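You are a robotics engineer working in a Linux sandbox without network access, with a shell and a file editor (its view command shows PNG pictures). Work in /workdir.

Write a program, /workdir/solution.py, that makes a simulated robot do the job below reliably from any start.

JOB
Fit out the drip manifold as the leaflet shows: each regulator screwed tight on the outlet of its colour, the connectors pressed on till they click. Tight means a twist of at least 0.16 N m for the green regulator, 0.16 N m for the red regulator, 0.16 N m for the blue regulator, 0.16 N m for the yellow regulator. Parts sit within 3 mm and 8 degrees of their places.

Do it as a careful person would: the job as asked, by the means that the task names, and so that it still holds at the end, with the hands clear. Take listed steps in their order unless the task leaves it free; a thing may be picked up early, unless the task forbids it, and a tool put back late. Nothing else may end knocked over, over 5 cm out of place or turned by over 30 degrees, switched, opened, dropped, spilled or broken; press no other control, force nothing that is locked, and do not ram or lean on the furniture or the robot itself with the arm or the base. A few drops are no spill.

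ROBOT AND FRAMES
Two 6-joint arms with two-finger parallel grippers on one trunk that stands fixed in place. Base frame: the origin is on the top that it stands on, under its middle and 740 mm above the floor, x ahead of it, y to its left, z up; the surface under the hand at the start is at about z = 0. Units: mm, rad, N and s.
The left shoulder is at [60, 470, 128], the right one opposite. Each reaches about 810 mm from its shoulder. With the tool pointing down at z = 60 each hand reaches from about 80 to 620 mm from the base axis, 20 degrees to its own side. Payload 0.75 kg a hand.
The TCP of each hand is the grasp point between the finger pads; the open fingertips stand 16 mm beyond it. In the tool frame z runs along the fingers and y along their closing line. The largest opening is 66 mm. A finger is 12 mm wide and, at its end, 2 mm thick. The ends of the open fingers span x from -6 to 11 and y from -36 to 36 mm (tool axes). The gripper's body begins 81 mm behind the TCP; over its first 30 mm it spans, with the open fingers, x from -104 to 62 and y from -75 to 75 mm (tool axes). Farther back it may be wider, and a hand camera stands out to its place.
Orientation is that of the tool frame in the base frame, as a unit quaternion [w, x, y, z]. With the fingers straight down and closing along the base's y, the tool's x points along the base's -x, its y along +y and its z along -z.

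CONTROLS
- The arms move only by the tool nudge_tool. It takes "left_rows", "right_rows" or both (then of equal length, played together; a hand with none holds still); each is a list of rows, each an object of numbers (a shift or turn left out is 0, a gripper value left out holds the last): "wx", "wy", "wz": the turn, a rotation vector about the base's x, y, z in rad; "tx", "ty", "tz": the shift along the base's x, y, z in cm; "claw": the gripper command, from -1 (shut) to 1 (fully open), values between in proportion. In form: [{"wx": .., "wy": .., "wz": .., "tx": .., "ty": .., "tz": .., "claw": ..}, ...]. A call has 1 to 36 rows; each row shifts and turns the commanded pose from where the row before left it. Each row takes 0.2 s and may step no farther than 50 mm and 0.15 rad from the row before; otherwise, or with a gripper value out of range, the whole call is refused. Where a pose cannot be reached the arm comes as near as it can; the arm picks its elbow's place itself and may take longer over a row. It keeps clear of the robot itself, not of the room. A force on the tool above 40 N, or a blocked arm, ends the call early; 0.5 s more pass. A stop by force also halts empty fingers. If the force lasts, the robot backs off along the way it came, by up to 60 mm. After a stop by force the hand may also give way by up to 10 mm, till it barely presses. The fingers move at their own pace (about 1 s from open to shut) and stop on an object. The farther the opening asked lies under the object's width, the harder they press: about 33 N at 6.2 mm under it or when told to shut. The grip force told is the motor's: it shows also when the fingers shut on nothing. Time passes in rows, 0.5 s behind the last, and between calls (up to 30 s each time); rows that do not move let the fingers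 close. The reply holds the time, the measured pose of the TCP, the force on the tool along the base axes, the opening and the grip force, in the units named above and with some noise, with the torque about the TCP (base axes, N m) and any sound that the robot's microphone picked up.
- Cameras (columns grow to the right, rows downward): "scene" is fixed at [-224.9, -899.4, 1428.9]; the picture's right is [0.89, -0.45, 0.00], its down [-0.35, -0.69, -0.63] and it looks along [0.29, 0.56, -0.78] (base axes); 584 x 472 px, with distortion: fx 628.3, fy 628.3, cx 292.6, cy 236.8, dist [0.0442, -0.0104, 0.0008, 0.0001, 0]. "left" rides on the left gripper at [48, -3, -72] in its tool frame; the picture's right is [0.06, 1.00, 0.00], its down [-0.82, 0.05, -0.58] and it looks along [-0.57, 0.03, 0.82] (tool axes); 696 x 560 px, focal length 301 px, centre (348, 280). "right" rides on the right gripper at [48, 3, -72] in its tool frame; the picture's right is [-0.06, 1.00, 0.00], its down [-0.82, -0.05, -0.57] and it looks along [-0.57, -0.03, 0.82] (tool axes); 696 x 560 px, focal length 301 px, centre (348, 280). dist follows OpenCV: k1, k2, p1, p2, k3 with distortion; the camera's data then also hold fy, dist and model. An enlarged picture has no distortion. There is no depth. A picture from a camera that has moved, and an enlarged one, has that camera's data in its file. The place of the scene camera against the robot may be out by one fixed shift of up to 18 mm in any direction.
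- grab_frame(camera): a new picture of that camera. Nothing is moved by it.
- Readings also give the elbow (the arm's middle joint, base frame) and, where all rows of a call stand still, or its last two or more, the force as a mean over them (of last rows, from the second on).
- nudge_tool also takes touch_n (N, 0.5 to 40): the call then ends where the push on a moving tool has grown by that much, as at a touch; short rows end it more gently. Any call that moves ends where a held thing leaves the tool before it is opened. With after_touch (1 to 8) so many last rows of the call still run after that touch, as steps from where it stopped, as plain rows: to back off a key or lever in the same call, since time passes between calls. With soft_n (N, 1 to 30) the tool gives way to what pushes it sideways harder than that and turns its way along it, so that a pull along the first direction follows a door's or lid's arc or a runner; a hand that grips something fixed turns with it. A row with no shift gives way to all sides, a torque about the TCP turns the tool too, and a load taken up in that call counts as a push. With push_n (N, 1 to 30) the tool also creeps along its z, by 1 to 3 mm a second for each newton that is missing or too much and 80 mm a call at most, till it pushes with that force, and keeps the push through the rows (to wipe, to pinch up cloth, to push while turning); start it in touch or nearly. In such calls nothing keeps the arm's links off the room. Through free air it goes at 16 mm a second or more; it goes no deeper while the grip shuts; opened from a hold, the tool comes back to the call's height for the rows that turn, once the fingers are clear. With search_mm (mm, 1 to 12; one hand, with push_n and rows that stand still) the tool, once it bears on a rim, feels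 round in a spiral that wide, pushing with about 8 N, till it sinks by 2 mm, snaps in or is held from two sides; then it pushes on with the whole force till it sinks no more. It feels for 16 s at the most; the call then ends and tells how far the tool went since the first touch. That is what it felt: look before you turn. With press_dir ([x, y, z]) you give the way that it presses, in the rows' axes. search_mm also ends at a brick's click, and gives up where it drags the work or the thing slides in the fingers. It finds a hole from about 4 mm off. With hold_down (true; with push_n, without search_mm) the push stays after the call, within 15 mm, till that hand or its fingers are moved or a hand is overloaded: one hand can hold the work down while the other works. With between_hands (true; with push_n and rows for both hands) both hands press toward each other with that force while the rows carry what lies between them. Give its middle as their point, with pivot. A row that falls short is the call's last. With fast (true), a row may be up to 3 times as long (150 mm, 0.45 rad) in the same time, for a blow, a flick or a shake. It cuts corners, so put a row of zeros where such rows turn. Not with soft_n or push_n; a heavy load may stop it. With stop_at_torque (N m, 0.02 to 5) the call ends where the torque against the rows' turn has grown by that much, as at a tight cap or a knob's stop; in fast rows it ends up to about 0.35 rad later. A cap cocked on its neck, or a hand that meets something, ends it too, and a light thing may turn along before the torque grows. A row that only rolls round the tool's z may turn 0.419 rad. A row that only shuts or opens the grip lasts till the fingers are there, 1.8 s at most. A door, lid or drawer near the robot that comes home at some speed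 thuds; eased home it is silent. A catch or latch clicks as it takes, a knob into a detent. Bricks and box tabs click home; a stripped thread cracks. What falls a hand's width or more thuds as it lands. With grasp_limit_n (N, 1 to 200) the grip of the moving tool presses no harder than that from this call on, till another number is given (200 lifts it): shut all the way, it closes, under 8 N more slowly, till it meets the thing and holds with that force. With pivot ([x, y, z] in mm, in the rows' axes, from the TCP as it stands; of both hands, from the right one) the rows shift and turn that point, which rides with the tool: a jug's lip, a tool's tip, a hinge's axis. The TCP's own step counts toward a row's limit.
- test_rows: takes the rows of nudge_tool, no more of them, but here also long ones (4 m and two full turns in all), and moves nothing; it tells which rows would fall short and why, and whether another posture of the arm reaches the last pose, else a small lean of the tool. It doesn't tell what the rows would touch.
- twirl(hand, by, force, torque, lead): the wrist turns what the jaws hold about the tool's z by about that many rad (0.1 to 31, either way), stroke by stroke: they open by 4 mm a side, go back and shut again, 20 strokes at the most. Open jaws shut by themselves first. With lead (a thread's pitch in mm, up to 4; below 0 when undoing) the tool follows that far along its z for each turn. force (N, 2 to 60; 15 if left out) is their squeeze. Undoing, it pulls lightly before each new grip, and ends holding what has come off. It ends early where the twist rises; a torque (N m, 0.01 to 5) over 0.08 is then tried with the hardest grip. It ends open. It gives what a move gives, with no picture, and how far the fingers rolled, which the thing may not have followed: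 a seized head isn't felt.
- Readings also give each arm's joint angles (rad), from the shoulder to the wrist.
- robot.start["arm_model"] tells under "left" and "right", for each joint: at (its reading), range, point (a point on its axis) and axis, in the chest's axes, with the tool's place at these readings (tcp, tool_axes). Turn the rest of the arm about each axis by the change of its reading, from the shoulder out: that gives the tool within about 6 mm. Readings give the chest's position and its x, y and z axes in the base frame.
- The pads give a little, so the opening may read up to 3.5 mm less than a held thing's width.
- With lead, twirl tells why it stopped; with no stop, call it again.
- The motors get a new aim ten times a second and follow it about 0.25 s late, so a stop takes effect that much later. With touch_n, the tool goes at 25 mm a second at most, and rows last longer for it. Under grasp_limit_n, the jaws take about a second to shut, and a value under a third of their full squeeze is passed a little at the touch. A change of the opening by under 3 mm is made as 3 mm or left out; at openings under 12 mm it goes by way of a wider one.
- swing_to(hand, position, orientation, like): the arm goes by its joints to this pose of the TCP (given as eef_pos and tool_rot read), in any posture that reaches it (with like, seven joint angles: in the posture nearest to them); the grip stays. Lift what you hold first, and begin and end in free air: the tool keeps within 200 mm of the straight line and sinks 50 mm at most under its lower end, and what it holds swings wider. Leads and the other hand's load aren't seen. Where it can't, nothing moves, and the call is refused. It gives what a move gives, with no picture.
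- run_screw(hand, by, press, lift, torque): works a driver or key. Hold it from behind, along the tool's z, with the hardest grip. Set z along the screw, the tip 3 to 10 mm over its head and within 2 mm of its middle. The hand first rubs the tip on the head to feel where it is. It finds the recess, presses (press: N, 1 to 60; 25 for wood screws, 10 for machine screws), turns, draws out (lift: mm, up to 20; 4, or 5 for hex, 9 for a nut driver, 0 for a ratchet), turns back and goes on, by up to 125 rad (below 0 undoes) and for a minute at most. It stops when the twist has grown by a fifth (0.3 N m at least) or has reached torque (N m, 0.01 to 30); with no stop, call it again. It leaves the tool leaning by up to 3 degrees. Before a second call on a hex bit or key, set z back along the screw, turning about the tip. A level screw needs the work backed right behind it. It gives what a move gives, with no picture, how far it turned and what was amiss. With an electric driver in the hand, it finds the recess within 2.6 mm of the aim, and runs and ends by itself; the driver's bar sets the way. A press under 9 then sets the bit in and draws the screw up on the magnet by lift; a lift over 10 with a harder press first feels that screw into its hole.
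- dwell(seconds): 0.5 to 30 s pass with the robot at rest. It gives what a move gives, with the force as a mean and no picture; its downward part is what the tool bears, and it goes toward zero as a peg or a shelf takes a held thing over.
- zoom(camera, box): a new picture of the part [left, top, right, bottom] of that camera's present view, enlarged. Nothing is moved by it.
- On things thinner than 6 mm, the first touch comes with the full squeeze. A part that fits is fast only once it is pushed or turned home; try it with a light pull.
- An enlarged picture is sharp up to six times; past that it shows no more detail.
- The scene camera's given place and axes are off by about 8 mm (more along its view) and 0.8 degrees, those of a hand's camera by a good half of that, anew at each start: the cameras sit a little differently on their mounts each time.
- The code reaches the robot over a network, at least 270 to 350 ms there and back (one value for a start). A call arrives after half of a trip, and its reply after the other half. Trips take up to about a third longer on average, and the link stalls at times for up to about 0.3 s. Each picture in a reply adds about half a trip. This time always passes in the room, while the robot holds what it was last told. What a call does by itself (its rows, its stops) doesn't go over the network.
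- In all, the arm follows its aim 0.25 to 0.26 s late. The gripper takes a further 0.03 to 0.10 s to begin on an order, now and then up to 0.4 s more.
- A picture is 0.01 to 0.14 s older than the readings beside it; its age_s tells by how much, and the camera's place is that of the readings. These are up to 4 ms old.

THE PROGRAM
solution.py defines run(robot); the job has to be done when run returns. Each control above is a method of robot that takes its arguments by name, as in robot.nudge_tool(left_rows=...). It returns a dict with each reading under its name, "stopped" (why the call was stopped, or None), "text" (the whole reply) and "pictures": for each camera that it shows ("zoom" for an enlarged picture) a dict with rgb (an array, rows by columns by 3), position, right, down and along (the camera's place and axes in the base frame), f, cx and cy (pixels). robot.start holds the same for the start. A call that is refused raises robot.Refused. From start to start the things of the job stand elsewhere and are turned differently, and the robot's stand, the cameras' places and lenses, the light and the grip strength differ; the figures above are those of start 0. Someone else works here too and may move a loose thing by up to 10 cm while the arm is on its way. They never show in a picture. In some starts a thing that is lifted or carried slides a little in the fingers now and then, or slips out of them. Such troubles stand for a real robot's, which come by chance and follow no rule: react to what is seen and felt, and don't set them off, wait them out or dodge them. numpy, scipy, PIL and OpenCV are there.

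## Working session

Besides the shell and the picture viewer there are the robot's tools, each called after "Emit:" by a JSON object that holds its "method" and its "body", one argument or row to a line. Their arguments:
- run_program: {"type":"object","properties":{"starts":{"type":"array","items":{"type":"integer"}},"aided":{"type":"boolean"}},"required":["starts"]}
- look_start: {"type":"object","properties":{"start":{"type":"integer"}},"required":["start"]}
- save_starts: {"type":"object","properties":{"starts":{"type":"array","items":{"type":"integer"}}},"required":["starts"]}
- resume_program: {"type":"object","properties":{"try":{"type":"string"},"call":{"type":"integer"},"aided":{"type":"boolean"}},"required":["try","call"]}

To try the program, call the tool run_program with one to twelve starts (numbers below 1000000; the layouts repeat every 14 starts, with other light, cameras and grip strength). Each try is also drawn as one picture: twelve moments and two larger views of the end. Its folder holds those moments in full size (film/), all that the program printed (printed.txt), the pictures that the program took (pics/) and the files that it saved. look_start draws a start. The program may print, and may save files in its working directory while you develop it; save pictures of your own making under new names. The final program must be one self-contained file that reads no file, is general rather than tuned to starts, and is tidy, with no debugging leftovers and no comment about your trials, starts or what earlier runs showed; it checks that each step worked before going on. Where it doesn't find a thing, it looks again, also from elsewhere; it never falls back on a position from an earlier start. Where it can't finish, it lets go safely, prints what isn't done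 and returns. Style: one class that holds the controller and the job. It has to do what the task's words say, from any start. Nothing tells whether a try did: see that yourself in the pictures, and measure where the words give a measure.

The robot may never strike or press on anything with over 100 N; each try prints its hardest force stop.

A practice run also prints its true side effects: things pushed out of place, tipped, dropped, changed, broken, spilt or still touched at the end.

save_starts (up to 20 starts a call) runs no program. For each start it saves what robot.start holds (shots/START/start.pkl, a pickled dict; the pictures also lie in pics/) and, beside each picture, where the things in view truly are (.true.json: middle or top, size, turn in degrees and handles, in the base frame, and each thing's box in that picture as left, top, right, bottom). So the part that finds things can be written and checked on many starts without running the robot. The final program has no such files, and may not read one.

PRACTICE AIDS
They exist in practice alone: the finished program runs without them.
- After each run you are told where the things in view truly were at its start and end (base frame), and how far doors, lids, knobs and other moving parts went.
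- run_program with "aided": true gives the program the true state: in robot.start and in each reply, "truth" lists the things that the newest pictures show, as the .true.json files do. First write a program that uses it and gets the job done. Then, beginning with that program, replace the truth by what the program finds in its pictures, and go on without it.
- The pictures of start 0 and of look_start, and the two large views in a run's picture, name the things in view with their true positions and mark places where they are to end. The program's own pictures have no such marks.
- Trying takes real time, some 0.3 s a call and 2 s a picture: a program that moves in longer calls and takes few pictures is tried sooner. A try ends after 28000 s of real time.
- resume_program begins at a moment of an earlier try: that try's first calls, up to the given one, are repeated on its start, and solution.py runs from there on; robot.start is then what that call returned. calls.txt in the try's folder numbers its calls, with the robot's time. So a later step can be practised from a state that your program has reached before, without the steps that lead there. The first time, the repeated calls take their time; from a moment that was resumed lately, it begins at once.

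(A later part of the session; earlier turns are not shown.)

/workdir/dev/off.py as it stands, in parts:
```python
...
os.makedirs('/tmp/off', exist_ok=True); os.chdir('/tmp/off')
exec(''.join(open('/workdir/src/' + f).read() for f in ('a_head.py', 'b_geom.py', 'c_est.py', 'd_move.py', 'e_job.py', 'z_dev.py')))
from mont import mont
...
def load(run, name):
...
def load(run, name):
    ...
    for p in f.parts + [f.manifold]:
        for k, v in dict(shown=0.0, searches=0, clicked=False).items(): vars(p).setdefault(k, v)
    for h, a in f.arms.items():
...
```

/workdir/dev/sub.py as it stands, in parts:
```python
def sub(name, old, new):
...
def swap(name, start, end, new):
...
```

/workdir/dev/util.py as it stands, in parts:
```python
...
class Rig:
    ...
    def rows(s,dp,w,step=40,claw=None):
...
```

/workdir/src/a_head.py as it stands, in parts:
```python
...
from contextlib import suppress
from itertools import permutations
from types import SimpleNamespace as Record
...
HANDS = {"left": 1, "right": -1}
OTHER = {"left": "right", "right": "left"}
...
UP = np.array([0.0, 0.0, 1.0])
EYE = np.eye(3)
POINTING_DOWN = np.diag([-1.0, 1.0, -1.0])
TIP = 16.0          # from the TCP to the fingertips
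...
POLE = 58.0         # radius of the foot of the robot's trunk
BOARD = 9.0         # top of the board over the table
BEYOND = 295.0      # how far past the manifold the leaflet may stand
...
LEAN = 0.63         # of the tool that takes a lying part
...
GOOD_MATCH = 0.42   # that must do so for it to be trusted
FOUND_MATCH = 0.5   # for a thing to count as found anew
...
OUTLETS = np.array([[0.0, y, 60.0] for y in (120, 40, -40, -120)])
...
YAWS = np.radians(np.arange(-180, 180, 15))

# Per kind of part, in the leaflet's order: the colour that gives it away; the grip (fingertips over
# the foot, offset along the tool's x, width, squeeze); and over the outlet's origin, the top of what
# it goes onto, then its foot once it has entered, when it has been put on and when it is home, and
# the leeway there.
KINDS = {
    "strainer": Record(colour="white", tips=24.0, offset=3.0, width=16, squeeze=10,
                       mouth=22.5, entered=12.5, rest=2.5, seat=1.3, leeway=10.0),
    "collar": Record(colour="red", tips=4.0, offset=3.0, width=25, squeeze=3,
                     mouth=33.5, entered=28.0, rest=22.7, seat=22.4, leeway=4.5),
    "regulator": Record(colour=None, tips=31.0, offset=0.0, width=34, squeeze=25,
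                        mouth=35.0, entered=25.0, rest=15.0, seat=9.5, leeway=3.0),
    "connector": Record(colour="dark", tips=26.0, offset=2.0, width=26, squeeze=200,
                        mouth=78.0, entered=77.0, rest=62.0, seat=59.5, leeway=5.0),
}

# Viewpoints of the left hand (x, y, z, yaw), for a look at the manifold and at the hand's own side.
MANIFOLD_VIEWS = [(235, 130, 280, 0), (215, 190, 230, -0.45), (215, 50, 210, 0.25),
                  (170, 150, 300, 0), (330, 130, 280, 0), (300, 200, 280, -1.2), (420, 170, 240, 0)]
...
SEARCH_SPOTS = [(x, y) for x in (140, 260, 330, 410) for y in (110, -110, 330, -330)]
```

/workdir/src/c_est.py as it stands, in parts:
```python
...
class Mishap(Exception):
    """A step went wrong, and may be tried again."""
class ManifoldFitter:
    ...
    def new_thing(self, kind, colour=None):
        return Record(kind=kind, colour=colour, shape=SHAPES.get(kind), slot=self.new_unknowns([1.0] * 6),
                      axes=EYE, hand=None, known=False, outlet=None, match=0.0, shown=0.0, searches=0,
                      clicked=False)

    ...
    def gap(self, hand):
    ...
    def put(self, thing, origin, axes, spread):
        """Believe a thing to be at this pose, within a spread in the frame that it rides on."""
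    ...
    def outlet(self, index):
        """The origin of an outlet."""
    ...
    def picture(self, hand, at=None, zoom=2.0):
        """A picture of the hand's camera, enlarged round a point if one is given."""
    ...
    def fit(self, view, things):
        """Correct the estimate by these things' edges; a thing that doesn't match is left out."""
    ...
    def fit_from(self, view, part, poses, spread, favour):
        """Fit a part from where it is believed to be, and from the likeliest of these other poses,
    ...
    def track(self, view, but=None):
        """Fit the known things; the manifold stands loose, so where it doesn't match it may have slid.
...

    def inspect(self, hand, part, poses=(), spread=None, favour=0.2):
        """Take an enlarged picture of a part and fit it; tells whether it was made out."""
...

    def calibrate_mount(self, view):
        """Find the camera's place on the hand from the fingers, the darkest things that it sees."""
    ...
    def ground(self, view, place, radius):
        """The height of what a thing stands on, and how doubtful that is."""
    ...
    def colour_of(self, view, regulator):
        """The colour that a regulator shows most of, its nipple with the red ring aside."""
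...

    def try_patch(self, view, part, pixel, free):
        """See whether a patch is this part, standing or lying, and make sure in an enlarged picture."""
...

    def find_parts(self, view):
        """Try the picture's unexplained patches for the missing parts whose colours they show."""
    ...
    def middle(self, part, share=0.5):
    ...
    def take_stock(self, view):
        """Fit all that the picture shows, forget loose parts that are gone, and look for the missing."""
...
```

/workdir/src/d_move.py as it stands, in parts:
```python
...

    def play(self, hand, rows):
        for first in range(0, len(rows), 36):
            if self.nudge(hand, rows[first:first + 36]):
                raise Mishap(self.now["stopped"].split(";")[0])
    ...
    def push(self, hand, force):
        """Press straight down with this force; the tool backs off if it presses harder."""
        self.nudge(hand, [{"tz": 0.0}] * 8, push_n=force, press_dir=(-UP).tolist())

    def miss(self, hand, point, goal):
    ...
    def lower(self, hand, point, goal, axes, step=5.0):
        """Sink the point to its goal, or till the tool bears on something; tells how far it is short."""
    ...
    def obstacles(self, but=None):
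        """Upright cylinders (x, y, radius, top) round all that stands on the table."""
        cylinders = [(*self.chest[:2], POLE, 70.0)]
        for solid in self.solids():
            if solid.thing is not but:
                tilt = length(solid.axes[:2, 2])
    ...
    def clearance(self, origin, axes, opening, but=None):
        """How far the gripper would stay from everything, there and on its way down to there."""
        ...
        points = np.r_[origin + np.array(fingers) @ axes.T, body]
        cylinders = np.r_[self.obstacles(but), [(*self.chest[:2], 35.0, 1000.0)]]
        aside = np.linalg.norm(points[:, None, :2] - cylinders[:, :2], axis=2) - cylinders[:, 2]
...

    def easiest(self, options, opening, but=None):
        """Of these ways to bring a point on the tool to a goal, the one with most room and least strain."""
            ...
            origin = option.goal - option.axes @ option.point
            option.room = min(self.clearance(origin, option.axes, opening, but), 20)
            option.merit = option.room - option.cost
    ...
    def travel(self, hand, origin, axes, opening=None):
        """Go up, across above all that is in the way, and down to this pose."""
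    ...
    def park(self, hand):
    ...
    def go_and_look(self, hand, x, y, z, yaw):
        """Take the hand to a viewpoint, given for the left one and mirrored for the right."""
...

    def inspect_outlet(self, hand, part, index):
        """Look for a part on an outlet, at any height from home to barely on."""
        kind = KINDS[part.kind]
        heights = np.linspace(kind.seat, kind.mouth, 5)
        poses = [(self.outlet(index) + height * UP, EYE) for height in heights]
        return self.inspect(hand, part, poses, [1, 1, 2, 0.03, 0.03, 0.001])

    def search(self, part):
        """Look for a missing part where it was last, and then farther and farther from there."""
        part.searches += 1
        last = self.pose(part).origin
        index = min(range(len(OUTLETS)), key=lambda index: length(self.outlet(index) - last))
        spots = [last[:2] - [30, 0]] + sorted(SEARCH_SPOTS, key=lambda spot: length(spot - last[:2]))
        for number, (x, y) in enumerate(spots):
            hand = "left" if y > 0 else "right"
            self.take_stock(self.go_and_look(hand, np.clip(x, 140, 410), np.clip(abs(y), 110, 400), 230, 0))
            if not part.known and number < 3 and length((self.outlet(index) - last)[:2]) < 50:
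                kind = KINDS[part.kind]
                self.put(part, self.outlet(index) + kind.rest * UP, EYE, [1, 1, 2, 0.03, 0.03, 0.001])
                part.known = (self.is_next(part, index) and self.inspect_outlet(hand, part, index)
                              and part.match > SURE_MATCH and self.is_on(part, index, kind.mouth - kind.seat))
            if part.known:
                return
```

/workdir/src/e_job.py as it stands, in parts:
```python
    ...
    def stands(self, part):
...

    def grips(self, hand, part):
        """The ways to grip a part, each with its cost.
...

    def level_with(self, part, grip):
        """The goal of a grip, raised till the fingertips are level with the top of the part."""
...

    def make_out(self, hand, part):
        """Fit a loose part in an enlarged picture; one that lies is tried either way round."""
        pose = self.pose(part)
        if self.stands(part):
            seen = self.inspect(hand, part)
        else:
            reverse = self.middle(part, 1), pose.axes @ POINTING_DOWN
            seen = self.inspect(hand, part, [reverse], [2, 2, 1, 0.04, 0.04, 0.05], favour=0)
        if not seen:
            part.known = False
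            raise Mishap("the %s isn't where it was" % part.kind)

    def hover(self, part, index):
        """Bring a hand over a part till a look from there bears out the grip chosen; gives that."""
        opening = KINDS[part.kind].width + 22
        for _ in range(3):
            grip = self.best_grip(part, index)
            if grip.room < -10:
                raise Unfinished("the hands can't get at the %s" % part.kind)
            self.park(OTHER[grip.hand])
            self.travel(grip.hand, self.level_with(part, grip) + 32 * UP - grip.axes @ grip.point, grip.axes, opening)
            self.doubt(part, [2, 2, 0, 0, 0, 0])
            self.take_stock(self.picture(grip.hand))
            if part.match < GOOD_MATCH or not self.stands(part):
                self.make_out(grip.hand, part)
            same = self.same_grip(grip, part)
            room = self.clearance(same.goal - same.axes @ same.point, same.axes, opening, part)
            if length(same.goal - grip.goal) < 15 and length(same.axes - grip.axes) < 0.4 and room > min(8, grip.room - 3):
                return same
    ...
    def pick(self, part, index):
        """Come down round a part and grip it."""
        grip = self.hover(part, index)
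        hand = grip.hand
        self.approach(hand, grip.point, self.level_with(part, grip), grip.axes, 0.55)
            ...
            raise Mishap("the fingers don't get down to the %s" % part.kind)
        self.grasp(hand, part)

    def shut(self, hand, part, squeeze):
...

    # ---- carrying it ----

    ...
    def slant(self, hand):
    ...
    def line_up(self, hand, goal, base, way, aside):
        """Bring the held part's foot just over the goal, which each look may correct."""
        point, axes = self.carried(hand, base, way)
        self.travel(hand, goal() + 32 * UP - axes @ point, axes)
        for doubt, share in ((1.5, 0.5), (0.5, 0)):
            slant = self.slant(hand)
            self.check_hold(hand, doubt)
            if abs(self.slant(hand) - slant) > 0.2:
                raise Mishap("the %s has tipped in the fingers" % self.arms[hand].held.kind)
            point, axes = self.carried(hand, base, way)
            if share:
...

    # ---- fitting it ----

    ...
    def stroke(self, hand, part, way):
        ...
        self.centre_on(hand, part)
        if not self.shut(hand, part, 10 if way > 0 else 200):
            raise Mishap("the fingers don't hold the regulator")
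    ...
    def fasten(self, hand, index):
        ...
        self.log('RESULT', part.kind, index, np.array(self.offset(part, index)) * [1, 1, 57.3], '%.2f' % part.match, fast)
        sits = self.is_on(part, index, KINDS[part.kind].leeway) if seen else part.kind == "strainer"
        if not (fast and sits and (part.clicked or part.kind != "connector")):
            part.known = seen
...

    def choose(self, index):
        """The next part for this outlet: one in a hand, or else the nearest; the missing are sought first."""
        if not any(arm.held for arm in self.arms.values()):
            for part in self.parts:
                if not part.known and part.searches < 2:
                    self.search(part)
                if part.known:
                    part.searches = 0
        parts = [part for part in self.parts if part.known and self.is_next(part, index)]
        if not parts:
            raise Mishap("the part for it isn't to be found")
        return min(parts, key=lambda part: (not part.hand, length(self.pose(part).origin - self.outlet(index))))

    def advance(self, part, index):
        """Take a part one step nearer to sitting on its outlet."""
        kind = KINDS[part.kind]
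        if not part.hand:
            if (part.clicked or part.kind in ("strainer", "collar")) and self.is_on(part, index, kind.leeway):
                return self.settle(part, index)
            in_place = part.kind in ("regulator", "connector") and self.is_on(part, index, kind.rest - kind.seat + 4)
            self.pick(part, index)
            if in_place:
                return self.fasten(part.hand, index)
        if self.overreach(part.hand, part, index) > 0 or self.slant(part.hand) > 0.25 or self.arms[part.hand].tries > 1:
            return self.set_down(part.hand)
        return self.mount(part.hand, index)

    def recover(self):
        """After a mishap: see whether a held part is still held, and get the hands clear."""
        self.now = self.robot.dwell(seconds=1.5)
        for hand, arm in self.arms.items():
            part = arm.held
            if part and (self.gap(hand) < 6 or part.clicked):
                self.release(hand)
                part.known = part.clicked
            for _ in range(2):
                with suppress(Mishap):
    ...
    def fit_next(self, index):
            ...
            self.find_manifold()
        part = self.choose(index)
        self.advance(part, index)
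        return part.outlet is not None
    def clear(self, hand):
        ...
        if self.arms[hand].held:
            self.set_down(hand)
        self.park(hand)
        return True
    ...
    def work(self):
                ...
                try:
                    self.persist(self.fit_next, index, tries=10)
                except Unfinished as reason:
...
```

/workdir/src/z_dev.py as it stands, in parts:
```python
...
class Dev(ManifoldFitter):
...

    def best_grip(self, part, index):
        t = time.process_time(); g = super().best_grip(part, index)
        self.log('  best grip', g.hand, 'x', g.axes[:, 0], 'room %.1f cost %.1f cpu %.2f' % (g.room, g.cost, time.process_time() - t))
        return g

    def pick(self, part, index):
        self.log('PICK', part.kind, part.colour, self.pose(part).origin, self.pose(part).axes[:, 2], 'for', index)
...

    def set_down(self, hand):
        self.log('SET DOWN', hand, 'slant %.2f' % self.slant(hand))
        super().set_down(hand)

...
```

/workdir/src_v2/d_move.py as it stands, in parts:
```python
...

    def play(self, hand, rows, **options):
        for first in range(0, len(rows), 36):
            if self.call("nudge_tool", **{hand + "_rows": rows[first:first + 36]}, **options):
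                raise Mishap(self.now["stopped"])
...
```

```bash
cd /workdir; grep -h -A1 "PICK connector" runs/013_start1[579]/log.txt | grep -v "^--" | paste - - | sed -e 's/  */ /g' | cut -c1-170 | head -22; echo; grep -h -B1 "best grip" runs/014_start2*/log.txt | grep -v "^--" | paste - - | sed -e 's/  */ /g' | awk '{for(i=1;i<=NF;i++) if($i=="cost" && $(i+1)>12) print}' | cut -c1-180 | head -40
```

```text
[754 1342] PICK connector dark [ 291.21 -285.85 8.99] [ 0. -0. 1.] for 2	[754 1342] best grip right x [-1. -0. 0.] room 19.9 cost -0.2 cpu 0.02
[803 1409] PICK connector dark [ 221.38 -284.91 8.98] [-0. 0. 1.] for 1	[803 1409] best grip right x [-1. -0. -0.] room 19.9 cost 6.6 cpu 0.88
[832 1451] PICK connector dark [136.72 0.77 0.26] [0. 0. 1.] for 1	[832 1451] best grip left x [-0.87 -0.5 0. ] room 20.0 cost 1.0 cpu 0.10
[897 1541] PICK connector dark [136.96 -0.53 0.22] [0. 0. 1.] for 1	[897 1541] best grip left x [-0.87 -0.5 0. ] room 19.8 cost 1.0 cpu 0.05
[933 1591] PICK connector dark [ 361.14 -286.69 9.07] [ 0. -0. 1.] for 3	[933 1591] best grip right x [-1. -0. 0.] room 19.8 cost -1.0 cpu 0.03
[966 1638] PICK connector dark [ 431.38 -287.45 8.99] [-0. -0. 1.] for 0	[966 1638] best grip right x [-1. 0. -0.] room 19.8 cost 7.4 cpu 1.57
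[995 1684] PICK connector dark [138.42 0.77 0.13] [ 0. -0. 1.] for 0	[995 1684] best grip left x [-0.87 -0.5 0. ] room 20.0 cost 0.2 cpu 0.08
[751 1311] PICK connector dark [ 291.87 -285.88 9.01] [-0. -0. 1.] for 2	[751 1311] best grip right x [-1. 0. -0.] room 19.9 cost -0.2 cpu 0.02
[798 1377] PICK connector dark [ 221.7 -284.52 8.99] [-0. 0. 1.] for 1	[798 1377] best grip right x [-1. -0. -0.] room 19.9 cost 6.6 cpu 0.87
[827 1420] PICK connector dark [140.91 0.07 0.26] [ 0. -0. 1.] for 1	[827 1420] best grip left x [-0.87 -0.5 0. ] room 20.0 cost 1.0 cpu 0.06
[862 1472] PICK connector dark [ 361.46 -287.55 9.06] [-0. -0. 1.] for 3	[862 1472] best grip right x [-1. 0. -0.] room 19.9 cost -1.0 cpu 0.03
[892 1516] PICK connector dark [ 431.63 -288.98 8.99] [-0. -0. 1.] for 0	[892 1516] best grip right x [-1. 0. -0.] room 19.9 cost 7.4 cpu 0.97
[922 1562] PICK connector dark [141.63 1.16 0.29] [ 0. -0. 1.] for 0	[922 1562] best grip left x [-0.87 -0.5 0. ] room 20.0 cost 0.2 cpu 0.08
[748 1372] PICK connector dark [ 288.02 -285.73 9.03] [-0. -0. 1.] for 2	[748 1372] best grip right x [-1. 0. -0.] room 20.0 cost -0.2 cpu 0.03
[781 1420] PICK connector dark [ 218.14 -284.84 9.02] [-0. 0. 1.] for 1	[781 1420] best grip right x [-1. -0. -0.] room 20.0 cost 6.6 cpu 0.84
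[810 1463] PICK connector dark [132.96 0.69 0.05] [-0. 0. 1.] for 1	[810 1463] best grip left x [-0.87 -0.5 0. ] room 20.0 cost 1.0 cpu 0.08
[848 1519] PICK connector dark [ 358.25 -286.58 9.08] [-0. -0. 1.] for 3	[848 1519] best grip right x [-1. 0. -0.] room 19.9 cost -1.0 cpu 0.03
[882 1568] PICK connector dark [ 428.49 -287.33 9.02] [-0. -0. 1.] for 0	[882 1568] best grip right x [-1. 0. -0.] room 19.9 cost 7.4 cpu 1.56
[912 1617] PICK connector dark [132.28 1.05 -0.01] [0. 0. 1.] for 0	[912 1617] best grip left x [-0.87 -0.5 0. ] room 20.0 cost 0.2 cpu 0.06

[846 1462] PICK regulator yellow [153.35 164.99 20.13] [-0.26 0.96 -0.04] for 3	[846 1462] best grip left x [-0.26 0.96 0. ] room 20.0 cost 23.5 cpu 0.46
[1224 2165] PICK connector dark [400.19 -70.09 25.2 ] [-0.65 -0.75 -0.06] for 2	[1224 2165] best grip right x [-0.65 -0.76 0. ] room 13.6 cost 15.3 cpu 0.11
[204 305] PICK strainer white [234.9 253.57 16.79] [ 0.47 0.88 -0.01] for 1	[204 305] best grip left x [0.47 0.88 0. ] room 10.8 cost 15.4 cpu 0.06
[231 350] PICK strainer white [133.94 196.05 8.17] [-0. 1. -0.03] for 1	[231 350] best grip left x [-0. 1. 0.] room 20.0 cost 15.4 cpu 0.19
[283 434] PICK strainer white [354.8 83.7 17.96] [-0.22 0.98 -0.01] for 1	[283 434] best grip left x [ 0.22 -0.98 0. ] room 2.9 cost 14.4 cpu 0.17
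[611 950] PICK collar red [168.74 14.57 12.35] [-1. -0.07 -0. ] for 1	[611 950] best grip left x [1. 0.07 0. ] room 20.0 cost 14.4 cpu 0.05
[1297 2254] PICK connector dark [ 277.68 -212.87 26.06] [-0.05 -1. -0.06] for 2	[1297 2254] best grip right x [-0.05 -1. 0. ] room 16.0 cost 15.9 cpu 0.07
[1541 2693] PICK connector dark [68.13 7.3 13.38] [ 0.01 1. -0.02] for 1	[1541 2693] best grip left x [-0.02 -1. 0. ] room -16.2 cost 26.3 cpu 0.29
[1542 2701] PICK connector dark [68.13 7.3 13.38] [ 0.01 1. -0.02] for 3	[1542 2701] best grip right x [-0.01 -1. 0. ] room -24.5 cost 14.1 cpu 0.31
[1542 2701] PICK connector dark [68.13 7.3 13.38] [ 0.01 1. -0.02] for 0	[1542 2701] best grip left x [-0.02 -1. 0. ] room -16.2 cost 25.5 cpu 0.32
[307 456] PICK strainer white [187.54 15.36 15.56] [-0.99 0.11 0.01] for 2	[307 456] best grip right x [ 0.99 -0.11 0. ] room 18.9 cost 14.3 cpu 0.06
[323 487] PICK strainer white [158.88 23.13 6.61] [ 0.92 -0.39 0.02] for 2	[323 487] best grip right x [ 0.92 -0.39 0. ] room 7.7 cost 15.3 cpu 0.10
[328 499] try strainer white 0.48 [184.39 13.61 6.87]	[328 499] best grip right x [ 0.94 -0.35 0. ] room 19.9 cost 14.3 cpu 0.05
[344 525] PICK strainer white [158.76 23.29 7.82] [ 0.91 -0.41 0.02] for 2	[344 525] best grip right x [ 0.91 -0.41 0. ] room 9.0 cost 15.3 cpu 0.09
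[369 572] PICK strainer white [188.01 15.53 14.98] [-0.99 0.11 0.01] for 2	[369 572] best grip right x [ 0.99 -0.11 0. ] room 19.3 cost 14.3 cpu 0.06
[391 615] PICK strainer white [187.9 15.54 15.53] [-0.99 0.11 0. ] for 2	[391 615] best grip right x [ 0.99 -0.11 0. ] room 19.2 cost 14.3 cpu 0.04
[406 645] PICK strainer white [158.63 23.82 8.17] [ 0.91 -0.42 0.01] for 2	[406 645] best grip right x [ 0.91 -0.42 0. ] room 9.1 cost 15.3 cpu 0.07
[431 692] PICK strainer white [187.97 15.65 15.47] [-0.99 0.11 0.01] for 2	[431 692] best grip right x [ 0.99 -0.11 0. ] room 19.3 cost 14.3 cpu 0.04
[457 740] PICK strainer white [187.88 15.67 15. ] [-0.99 0.1 0.01] for 2	[457 740] best grip right x [ 0.99 -0.1 0. ] room 19.3 cost 14.3 cpu 0.04
[471 769] PICK strainer white [158.35 24.46 9.12] [ 0.91 -0.4 0.01] for 2	[471 769] best grip right x [ 0.91 -0.4 0. ] room 9.2 cost 15.3 cpu 0.10
[494 814] PICK strainer white [187.91 15.91 15.53] [-0.99 0.11 0.01] for 2	[494 814] best grip right x [ 0.99 -0.11 0. ] room 19.2 cost 14.3 cpu 0.06
[508 843] PICK strainer white [158.75 24.15 8.13] [ 0.91 -0.41 0.02] for 0	[508 843] best grip left x [ 0.91 -0.41 0. ] room 9.2 cost 15.1 cpu 0.08
[529 886] PICK strainer white [187.93 15.96 15.53] [-0.99 0.1 0.01] for 0	[529 886] best grip left x [ 0.99 -0.1 0. ] room 19.4 cost 14.1 cpu 0.05
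[552 931] PICK strainer white [188.09 16.36 15.13] [-0.99 0.1 0.01] for 0	[552 931] best grip left x [ 0.99 -0.1 0. ] room 19.6 cost 14.1 cpu 0.08
[576 977] PICK strainer white [187.71 16.26 15.94] [-0.99 0.11 0.01] for 0	[576 977] best grip left x [ 0.99 -0.11 0. ] room 19.1 cost 14.0 cpu 0.07
[600 1023] PICK strainer white [187.85 16.39 15.81] [-0.99 0.1 0.01] for 0	[600 1023] best grip left x [ 0.99 -0.1 0. ] room 19.3 cost 14.0 cpu 0.06
[626 1072] PICK strainer white [155.24 19.44 17.04] [ 0.99 -0.12 0.01] for 0	[626 1072] best grip left x [ 0.99 -0.12 0. ] room 15.5 cost 15.0 cpu 0.06
[648 1116] PICK strainer white [155.25 19.65 16.76] [ 0.99 -0.12 0.01] for 0	[648 1116] best grip left x [ 0.99 -0.12 0. ] room 15.4 cost 15.0 cpu 0.07
[668 1155] PICK strainer white [187.97 16.87 15.16] [-0.99 0.11 0.01] for 0	[668 1155] best grip left x [ 0.99 -0.11 0. ] room 19.3 cost 14.0 cpu 0.04
[758 1301] PICK strainer white [158.04 26.05 9.93] [ 0.91 -0.41 0.01] for 3	[758 1301] best grip right x [ 0.91 -0.41 0. ] room 9.5 cost 14.6 cpu 0.08
[780 1347] PICK strainer white [187.96 17.38 14.9 ] [-0.99 0.11 0.01] for 3	[780 1347] best grip right x [ 0.99 -0.11 0. ] room 19.3 cost 13.6 cpu 0.05
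[794 1376] PICK strainer white [158.81 25.44 7.88] [ 0.9 -0.43 0.02] for 3	[794 1376] best grip right x [ 0.9 -0.43 0. ] room 9.0 cost 14.6 cpu 0.08
[820 1423] PICK strainer white [187.51 16.87 16.27] [-0.99 0.11 0. ] for 3	[820 1423] best grip right x [ 0.99 -0.11 0. ] room 18.8 cost 13.6 cpu 0.05
[835 1454] PICK strainer white [157.92 26.31 11.01] [ 0.91 -0.41 0.01] for 3	[835 1454] best grip right x [ 0.91 -0.41 0. ] room 9.6 cost 14.6 cpu 0.08
[859 1501] PICK strainer white [187.84 17.28 14.87] [-0.99 0.11 0.01] for 3	[859 1501] best grip right x [ 0.99 -0.11 0. ] room 19.2 cost 13.6 cpu 0.06
[873 1530] PICK strainer white [158.53 25.77 8.73] [ 0.91 -0.41 0.01] for 3	[873 1530] best grip right x [ 0.91 -0.41 0. ] room 9.3 cost 14.6 cpu 0.09
[888 1561] PICK strainer white [159.19 25.65 6.87] [ 0.91 -0.42 0.02] for 3	[888 1561] best grip right x [ 0.91 -0.42 0. ] room 8.0 cost 14.6 cpu 0.10
[913 1609] PICK strainer white [187.48 16.82 16.9 ] [-0.99 0.11 0. ] for 3	[913 1609] best grip right x [ 0.99 -0.11 0. ] room 18.8 cost 13.6 cpu 0.06
[927 1638] PICK strainer white [158.48 26.08 9.01] [ 0.91 -0.41 0.01] for 3	[927 1638] best grip right x [ 0.91 -0.41 0. ] room 9.3 cost 14.6 cpu 0.08
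[1356 2412] PICK connector dark [116.46 -43.98 14.87] [-0.46 -0.89 -0.01] for 0	[1356 2412] best grip left x [0.46 0.89 0. ] room 7.9 cost 14.0 cpu 0.23
```

```bash
cd /workdir; rm -rf src_v5; cp -r src src_v5; cat > /tmp/e8.py <<'E'
from sub import *
# --- finding
sub('c_est.py','''searches=0,
                      clicked=False)''','''searches=0,
                      finds=[], picks=0, clicked=False)''')
swap('c_est.py','    def inspect(self, hand','    def calibrate_mount','''    def close_up(self, hand, part):
        """An enlarged picture of a part, with everything else fitted."""
        view = self.picture(hand, self.middle(part, 0.25 if part.hand else 0.5))
        self.track(view, but=part)
        return view

    def inspect(self, hand, part, poses=(), spread=None, favour=0.2):
        """Fit a part in a close-up; tells whether it was made out."""
        return self.fit_from(self.close_up(hand, part), part, poses, spread, favour)

    def is_evident(self, view, part):
        """Whether the edges round the manifold are explained clearly better with a part than without."""
        things = [self.manifold] + [other for other in self.parts if other.outlet is not None or other is part]
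        before, scores = (self.state, self.cov), []
        for known in (False, True):
            part.known = known
            scores.append(sum(contour.extent * (contour.match - FOUND_MATCH)
                              for contour in self.fit(view, things) if contour.thing))
            self.state, self.cov = before
        return scores[1] - scores[0] > part.shape.radius ** 2 / 5

''')
swap('c_est.py','    def try_patch(self','    def find_parts','''    def note_find(self, part):
        """Note where a part seems to be; tells whether it hasn't twice been sought there in vain."""
        part.finds.append(self.middle(part))
        return sum(length(place - part.finds[-1]) < 8 for place in part.finds) < 3

    def reversed_pose(self, part):
        return self.middle(part, 1), self.pose(part).axes @ POINTING_DOWN

    def try_patch(self, view, part, pixel, free):
        """See whether a patch is this part, standing, lying or propped up, and make sure in a close-up."""
        camera, before = self.camera(view), (self.state, self.cov)
        height, radius = part.shape.height, part.shape.radius
        floor, doubt = self.ground(view, cast(camera, pixel[None], BOARD + radius)[0], radius + 14)
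        foot = cast(camera, pixel[None], floor + 0.6 * height)[0] - 0.6 * height * UP
        centre = cast(camera, pixel[None], floor + radius)[0]
        ways = [np.cos(slope) * way + np.sin(slope) * UP
                for slope, count in ((0, 16), (0.4, 12), (-0.4, 12), (1.2, 5)) for way in circle(count)]
        poses = [(centre - 0.6 * height * way, between(UP, way)) for way in ways]

        def fits(picture):
            self.state, self.cov = before
            self.put(part, foot, EYE, [7, 7, doubt, 0.001, 0.001, 0.001])
            self.fit_from(picture, part, poses, [7, 7, 4, 0.15, 0.15, 0.2], 0.2)
            poses.extend([(self.pose(part).origin, self.pose(part).axes), self.reversed_pose(part)])
            ends = np.array([self.middle(part, 0), self.middle(part, 1)])
            lowest = ends[:, 2].min() - radius * length(self.pose(part).axes[:2, 2])
            clear = sample(free, project(camera, np.linspace(*ends, 9))[0][None]).mean()
            self.log('   patch', part.kind, part.colour, pixel, '%.2f %.2f' % (part.match, clear), self.pose(part).origin, self.pose(part).axes[:, 2], doubt, '%.0f' % lowest)
            return (part.match > FOUND_MATCH and clear > 0.75 and -12 < lowest < floor + 12
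                    and (part.kind != "regulator" or self.colour_of(view, part) == part.colour))

        if not (fits(view) and fits(self.picture(view.hand, self.middle(part), 3.0)) and self.note_find(part)):
            self.state, self.cov = before
            part.known = False

''')
swap('d_move.py','    def inspect_outlet(self',None,'''    def inspect_outlet(self, hand, part, index):
        """Look for a part on an outlet, at any height from home to barely on."""
        kind, view = KINDS[part.kind], self.close_up(hand, part)
        poses = [(self.outlet(index) + height * UP, EYE) for height in np.linspace(kind.seat, kind.mouth, 5)]
        return self.fit_from(view, part, poses, [1, 1, 2, 0.06, 0.06, 0.001], 0.2) and self.is_evident(view, part)

    def search_outlet(self, hand, part, index):
        """See whether a missing part has fallen onto an outlet."""
        kind = KINDS[part.kind]
        self.put(part, self.outlet(index) + kind.rest * UP, EYE, [1, 1, 2, 0.06, 0.06, 0.001])
        seen = self.inspect_outlet(hand, part, index)
        aside, above, _ = self.offset(part, index)
        part.known = seen and aside < 5 and above > -4 and self.note_find(part)

    def search(self, part):
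        """Look for a missing part where it was last, and then farther and farther from there."""
        part.searches += 1
        last = self.pose(part).origin
        index = min(range(len(OUTLETS)), key=lambda index: length(self.outlet(index) - last))
        over_outlet = length((self.outlet(index) - last)[:2]) < 50 and self.is_next(part, index)
        spots = [last[:2] - [30, 0]] + sorted(SEARCH_SPOTS, key=lambda spot: length(spot - last[:2]))
        for number, (x, y) in enumerate(spots):
            hand = "left" if y > 0 else "right"
            view = self.go_and_look(hand, np.clip(x, 140, 410), np.clip(abs(y), 110, 400), 230, 0)
            if over_outlet and number < 3:
                self.search_outlet(hand, part, index)
            self.take_stock(view)
            if part.known:
                return
        part.finds.clear()
''')
# --- moving
sub('d_move.py','''        cylinders = [(*self.chest[:2], POLE, 70.0)]
''','''        cylinders = [(*self.chest[:2], POLE, 70.0)]
        cylinders += [(*(self.chest + arm.model["point"][1])[:2], ARM_FOOT, 25.0) for arm in self.arms.values()]
''')
sub('a_head.py','''BOARD = 9.0 ''','''ARM_FOOT = 85.0     # and of the plates that its arms stand on
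BOARD = 9.0 ''')
sub('d_move.py','''(*self.chest[:2], 35.0, 1000.0)''','''(*self.chest[:2], 40.0, 1000.0)''')
sub('d_move.py','''    def easiest(self, options, opening, but=None):''','''    def easiest(self, options, but=None):''')
sub('d_move.py','''self.clearance(origin, option.axes, opening, but), 20)''','''self.clearance(origin, option.axes, option.opening, but), 20)''')
sub('d_move.py','''        self.nudge(hand, [{"tz": 0.0}] * 8, push_n=force, press_dir=(-UP).tolist())
''','''        self.play(hand, [{"tz": 0.0}] * 8, push_n=force, press_dir=(-UP).tolist())
''')
sub('d_move.py','''    def play(self, hand, rows):
        for first in range(0, len(rows), 36):
            if self.nudge(hand, rows[first:first + 36]):''','''    def play(self, hand, rows, **options):
        for first in range(0, len(rows), 36):
            if self.nudge(hand, rows[first:first + 36], **options):''')
# --- grips
swap('a_head.py','# Per kind of part','# Viewpoints','''# Per kind of part, in the leaflet's order: the colour that gives it away; the grip (fingertips over
# the foot, offset along the tool's x, width, squeeze); a second hold for when it lies hemmed in
# (distance from the foot, width, turn of the fingers); and over the outlet's origin, the top of what
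# it goes onto, then its foot once it has entered, when it has been put on and when it is home, and
# the leeway there.
KINDS = {
    "strainer": Record(colour="white", tips=24.0, offset=3.0, width=16, squeeze=10, hold=(16, 32, np.pi / 2),
                       mouth=22.5, entered=12.5, rest=2.5, seat=1.3, leeway=4.5),
    "collar": Record(colour="red", tips=4.0, offset=3.0, width=25, squeeze=3, hold=(6, 12, np.pi / 2),
                     mouth=33.5, entered=28.0, rest=22.7, seat=22.4, leeway=3.5),
    "regulator": Record(colour=None, tips=31.0, offset=0.0, width=34, squeeze=25, hold=(62, 16, 0),
                        mouth=35.0, entered=25.0, rest=15.0, seat=9.5, leeway=3.0),
    "connector": Record(colour="dark", tips=26.0, offset=2.0, width=26, squeeze=200, hold=(47, 13, 0),
                        mouth=78.0, entered=77.0, rest=62.0, seat=59.5, leeway=5.0),
}

''')
swap('e_job.py','    def grips(self','    def level_with','''    def standing_grips(self, part):
        """The ways to grip a standing part, each with its cost: best along its axis."""
        kind, pose = KINDS[part.kind], self.pose(part)
        axis = pose.axes[:, 2]
        for (lean, cost), yaw in product(((0, 0), (0.35, 18), (-0.35, 18), (0.6, 21), (-0.6, 21)), YAWS):
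            yield Record(point=np.array([kind.offset, 0, TIP - 4]), width=kind.width, opening=kind.width + 22,
                         goal=pose.origin + (kind.tips + 4) * axis + 2 * abs(lean) * UP, cost=cost + 3 * abs(yaw),
                         axes=between(UP, axis) @ downward(yaw) @ turn(lean * EYE[1]))

    def lying_grips(self, part):
        """The ways to grip a lying part, each with its cost: best round its body, leaning toward its top."""
        kind, pose, radius = KINDS[part.kind], self.pose(part), part.shape.radius
        axis = pose.axes[:, 2]
        holds = (max(kind.tips, 7), kind.width, 0, 22, 0), (*kind.hold, 16, 12)
        for hold, yaw, lean, sway in product(holds, (0, np.pi), (LEAN, 0.3, 0, -0.4), (0, 0.3, -0.3, 0.6, -0.6)):
            height, width, across, spare, cost = hold
            depth = min(radius / 2, (radius - 2.5 - ((width + spare) / 2 + 2) * np.sin(abs(sway))) / np.cos(sway))
            cost += 15 * abs(sway) + (0 if lean == LEAN and yaw + across == 0 else 15 + 8 * abs(lean) + yaw / 3)
            axes = downward(np.arctan2(axis[1], axis[0]) + across + yaw) @ turn(lean * EYE[1])
            if depth > 2:
                yield Record(point=np.array([3.0, 0, TIP - depth]), width=width, opening=width + spare,
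                             goal=pose.origin + height * axis, cost=cost, axes=turn(sway * unit(np.cross(UP, axes[:, 1]))) @ axes)

    def grips(self, hand, part):
        grips = self.standing_grips(part) if self.stands(part) else self.lying_grips(part)
        return [Record(hand=hand, **vars(grip)) for grip in grips]

    def best_grip(self, part, index):
        """The easiest grip on a part, by the nearer hand unless only the other reaches the outlet."""
        options = []
        for hand, side in HANDS.items():
            extra = 6 * (self.overreach(hand, part, index) > 0) - side * self.outlet(index)[1] / 100
            for option in self.grips(hand, part):
                option.cost += extra
                options.append(option)
        return self.easiest(options, but=part)

    def same_grip(self, grip, part):
        """That grip, on the part as it is now believed to be."""
        return min(self.grips(grip.hand, part),
                   key=lambda option: length(option.axes - grip.axes) + abs(option.width - grip.width))

    def foremost(self, part, index):
        """The part itself or, where it is hemmed in, a neighbour that is easier to take away."""
        grip = self.best_grip(part, index)
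        if grip.room > 5 and grip.cost < 25:
            return part
        crowd = [other for other in self.parts if other.known and other.outlet is None and other.picks < 2
                 and length(self.middle(other) - self.middle(part)) < 90]
        return max([part] + crowd, key=lambda other: self.best_grip(other, index).merit)

''')
sub('a_head.py','import permutations','import permutations, product')
swap('e_job.py','    def make_out(self','    def pick(self','''    def make_out(self, hand, part):
        """Fit a loose part in a close-up; one that lies is tried anew, either way round."""
        pose = self.pose(part)
        poses = [(pose.origin, pose.axes)] + ([] if self.stands(part) else [self.reversed_pose(part)])
        if not self.inspect(hand, part, poses, [3, 3, 3, 0.12, 0.12, 0.1], 0.2 if self.stands(part) else 0.03):
            part.known = False
            raise Mishap("the %s isn't where it was" % part.kind)

    def hover(self, part, index):
        """Bring a hand over a part till a look from there bears out the grip chosen; gives that."""
        for _ in range(3):
            grip = self.best_grip(part, index)
            if grip.room < -8:
                raise Mishap("the hands can't get at the %s" % part.kind)
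            self.park(OTHER[grip.hand])
            origin = self.level_with(part, grip) + 32 * UP - grip.axes @ grip.point
            self.travel(grip.hand, origin, grip.axes, grip.opening)
            self.doubt(part, [2, 2, 0, 0, 0, 0])
            self.take_stock(self.picture(grip.hand))
            if part.match < GOOD_MATCH or not self.stands(part):
                self.make_out(grip.hand, part)
            same = self.same_grip(grip, part)
            room = self.clearance(same.goal - same.axes @ same.point, same.axes, same.opening, part)
            if length(same.goal - grip.goal) < 15 and length(same.axes - grip.axes) < 0.4 and room > min(8, grip.room - 3):
                return same
        raise Mishap("the %s doesn't stay put" % part.kind)

''')
sub('e_job.py','''        grip = self.hover(part, index)
''','''        part.picks += 1
        grip = self.hover(part, index)
''')
swap('e_job.py','''        self.grasp(hand, part)
''','''    # ---- carrying it''','''        self.grasp(part, grip)

    def shut(self, hand, width, squeeze):
        """Shut the fingers; tells whether they stop at about this width."""
        for _ in range(3):
            self.set_opening(hand, 0, grasp_limit_n=squeeze)
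            if self.gap(hand) < width + 4:
                break
        return 0.6 * width < self.gap(hand) < width + 4

    def grasp(self, part, grip):
        arm, pose = self.arms[grip.hand], self.pose(part)
        if not self.shut(grip.hand, grip.width, KINDS[part.kind].squeeze):
            part.known = False
            raise Mishap("the fingers don't hold the %s" % part.kind)
        tool = self.tool(grip.hand)
        centred = pose.origin - tool.axes[:, 1] * ((grip.goal - tool.origin) @ tool.axes[:, 1])
        part.hand, part.clicked, part.finds, arm.held, arm.tries = grip.hand, False, [], part, 0
        self.put(part, centred, pose.axes, [1, 0.7, 1, 0.02, 0.03, 0.001])

''')
sub('e_job.py','self.shut(hand, part, 10 if way > 0 else 200)','self.shut(hand, KINDS[part.kind].width, 10 if way > 0 else 200)')
swap('e_job.py','    def set_down(self','    # ---- fitting it','''    def set_down(self, hand, wanted=True):
        """Stand the held part on the table: where both hands reach it if it is wanted, or else aside.

        One that is held crosswise is laid down, so that it can be taken with a lean.
        """
        arm, side = self.arms[hand], HANDS[hand]
        part = arm.held
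        upright = self.slant(hand) < np.pi / 2 - LEAN + 0.2
        way, height = (UP, 0.0) if upright else (-side * EYE[1], part.shape.radius)
        across = (0, 30, -30, 60, -60, 130, 200) if upright and wanted else (230, 290, 170, 110)
        options = []
        for yaw in YAWS:
            point, axes = self.carried(hand, downward(yaw), way)
            options += [Record(hand=hand, point=point, axes=axes, base=downward(yaw), cost=3 * abs(yaw) + number,
                               goal=np.array([self.pose(self.manifold).origin[0] - 138, side * y, height]),
                               opening=KINDS[part.kind].width + 24)
                        for number, y in enumerate(np.roll(across, -arm.tries))]
        spot = self.easiest(options)
        arm.tries += 1
        self.park(OTHER[hand])
        point, axes = self.line_up(hand, lambda: spot.goal, spot.base, way, 4)
        if self.lower(hand, point, spot.goal - UP, axes, 4) > 11:
            raise Mishap("the %s doesn't get down to the table" % part.kind)
        self.release(hand)
        self.put(part, np.r_[self.pose(part).origin[:2], height], between(UP, way),
                 [1.5, 1.5, 0.5, 0.001, 0.001, 0.001] if upright else [4, 2, 1, 0.04, 0.04, 0.1])
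        self.withdraw(hand, part)
        self.make_out(hand, part)

''')
sub('e_job.py','''            slant = self.slant(hand)
            self.check_hold(hand, doubt)
            if abs(self.slant(hand) - slant) > 0.2:
                raise Mishap("the %s has tipped in the fingers" % self.arms[hand].held.kind)
''','''            slant = self.slant(hand)
            self.check_hold(hand, doubt)
            if abs(self.slant(hand) - slant) > 0.2 or self.gap(hand) < 0.65 * gap:
                raise Mishap("the %s has slid in the fingers" % self.arms[hand].held.kind)
''')
sub('e_job.py','''        point, axes = self.carried(hand, base, way)
        self.travel(hand, goal()''','''        gap = self.gap(hand)
        point, axes = self.carried(hand, base, way)
        self.travel(hand, goal()''')
sub('e_job.py','''        sits = self.is_on(part, index, KINDS[part.kind].leeway) if seen else part.kind == "strainer"
''','''        sits = seen and self.is_on(part, index, KINDS[part.kind].leeway)
''')
swap('e_job.py','    def choose(self','    def recover','''    def choose(self, index):
        """The next part for this outlet: one in a hand, or else the nearest; the missing are sought first."""
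        if not any(arm.held for arm in self.arms.values()):
            for part in self.parts:
                if not part.known and part.searches < 3:
                    self.search(part)
                if part.known:
                    part.searches = 0
        parts = [part for part in self.parts if part.known and self.is_next(part, index)]
        if not parts:
            raise Mishap("the part for it isn't to be found")
        return min(parts, key=lambda part: (not part.hand, part.picks > 6,
                                            length(self.pose(part).origin - self.outlet(index))))

    def can_mount(self, part, index):
        """Whether a part is held squarely round its body, by a hand that reaches the outlet."""
        return (self.overreach(part.hand, part, index) <= 0 and self.arms[part.hand].tries < 2
                and self.slant(part.hand) < 0.25 and self.gap(part.hand) > 0.6 * KINDS[part.kind].width)

    def advance(self, part, index):
        """Take a part one step nearer to sitting on its outlet."""
        kind = KINDS[part.kind]
        if part.hand:
            if self.can_mount(part, index):
                self.mount(part.hand, index)
            else:
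                self.set_down(part.hand)
        elif (part.clicked or part.kind in ("strainer", "collar")) and self.is_on(part, index, kind.leeway):
            self.settle(part, index)
        elif part.kind in ("regulator", "connector") and self.is_on(part, index, kind.rest - kind.seat + 4):
            self.pick(part, index)
            self.fasten(part.hand, index)
        else:
            self.pick(self.foremost(part, index), index)

''')
sub('e_job.py','''        part = self.choose(index)
''','''        for hand, arm in self.arms.items():
            if arm.held and not self.is_next(arm.held, index):
                self.set_down(hand, wanted=False)
        part = self.choose(index)
''')
sub('e_job.py','''            self.set_down(hand)
        self.park(hand)''','''            self.set_down(hand, wanted=False)
        self.park(hand)''')
sub('e_job.py','tries=10)','tries=24)')
sub('z_dev.py','''    def set_down(self, hand):
        self.log('SET DOWN', hand, 'slant %.2f' % self.slant(hand))
        super().set_down(hand)''','''    def set_down(self, hand, wanted=True):
        self.log('SET DOWN', hand, 'slant %.2f' % self.slant(hand), wanted)
        super().set_down(hand, wanted)''')
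sub('z_dev.py',"""'room %.1f cost %.1f cpu %.2f' % (g.room, g.cost,""","""'y', g.axes[:, 1], g.width, 'room %.1f cost %.1f cpu %.2f' % (g.room, g.cost,""")
sub('z_dev.py','''    def best_grip(self''','''    def is_evident(self, view, part):
        e = super().is_evident(view, part); self.log('  evident', e); return e

    def best_grip(self''')
E
PYTHONPATH=dev python3 /tmp/e8.py && bash dev/build.sh full.py; sed -i 's/dict(shown=0.0, searches=0, clicked=False)/dict(shown=0.0, searches=0, clicked=False, finds=[], picks=0)/' dev/off.py
python3 - <<'E'
import pickle
s=pickle.load(open('/workdir/runs/014_start24/start.pk','rb')); print(s['arm_model']['left']['point'][:2], s['chest position'])
E
```

```text
1870 /workdir/solution.py
[[60.0, 470.0, -48.0], [60.0, 470.0, 0.0]] [-0.1, 0.1, 128.0]
```

```bash
cd /workdir; ls; wc -l src/*.py solution.py; cat dev/build.sh; ls runs | tail -20
```

```text
__pycache__
dev
pics
runs
shots
solution.py
src
src_v1
src_v2
src_v3
src_v4
src_v5
start0
   118 src/a_head.py
   309 src/b_geom.py
   550 src/c_est.py
   289 src/d_move.py
   455 src/e_job.py
    66 src/exp.py
     8 src/full.py
   141 src/z_dev.py
  1870 solution.py
  3806 total
#!/bin/bash
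cd /workdir/src; cat a_head.py b_geom.py c_est.py d_move.py e_job.py z_dev.py ${1:-exp.py} > /workdir/solution.py; python3 -m py_compile /workdir/solution.py && wc -l /workdir/solution.py
011_start9
012_start11
012_start12
012_start13
013_start14
013_start15
013_start16
013_start17
013_start18
013_start19
013_start20
013_start21
013_start22
013_start23
014_start24
014_start25
014_start26
014_start27
014_start28
014_start30
```

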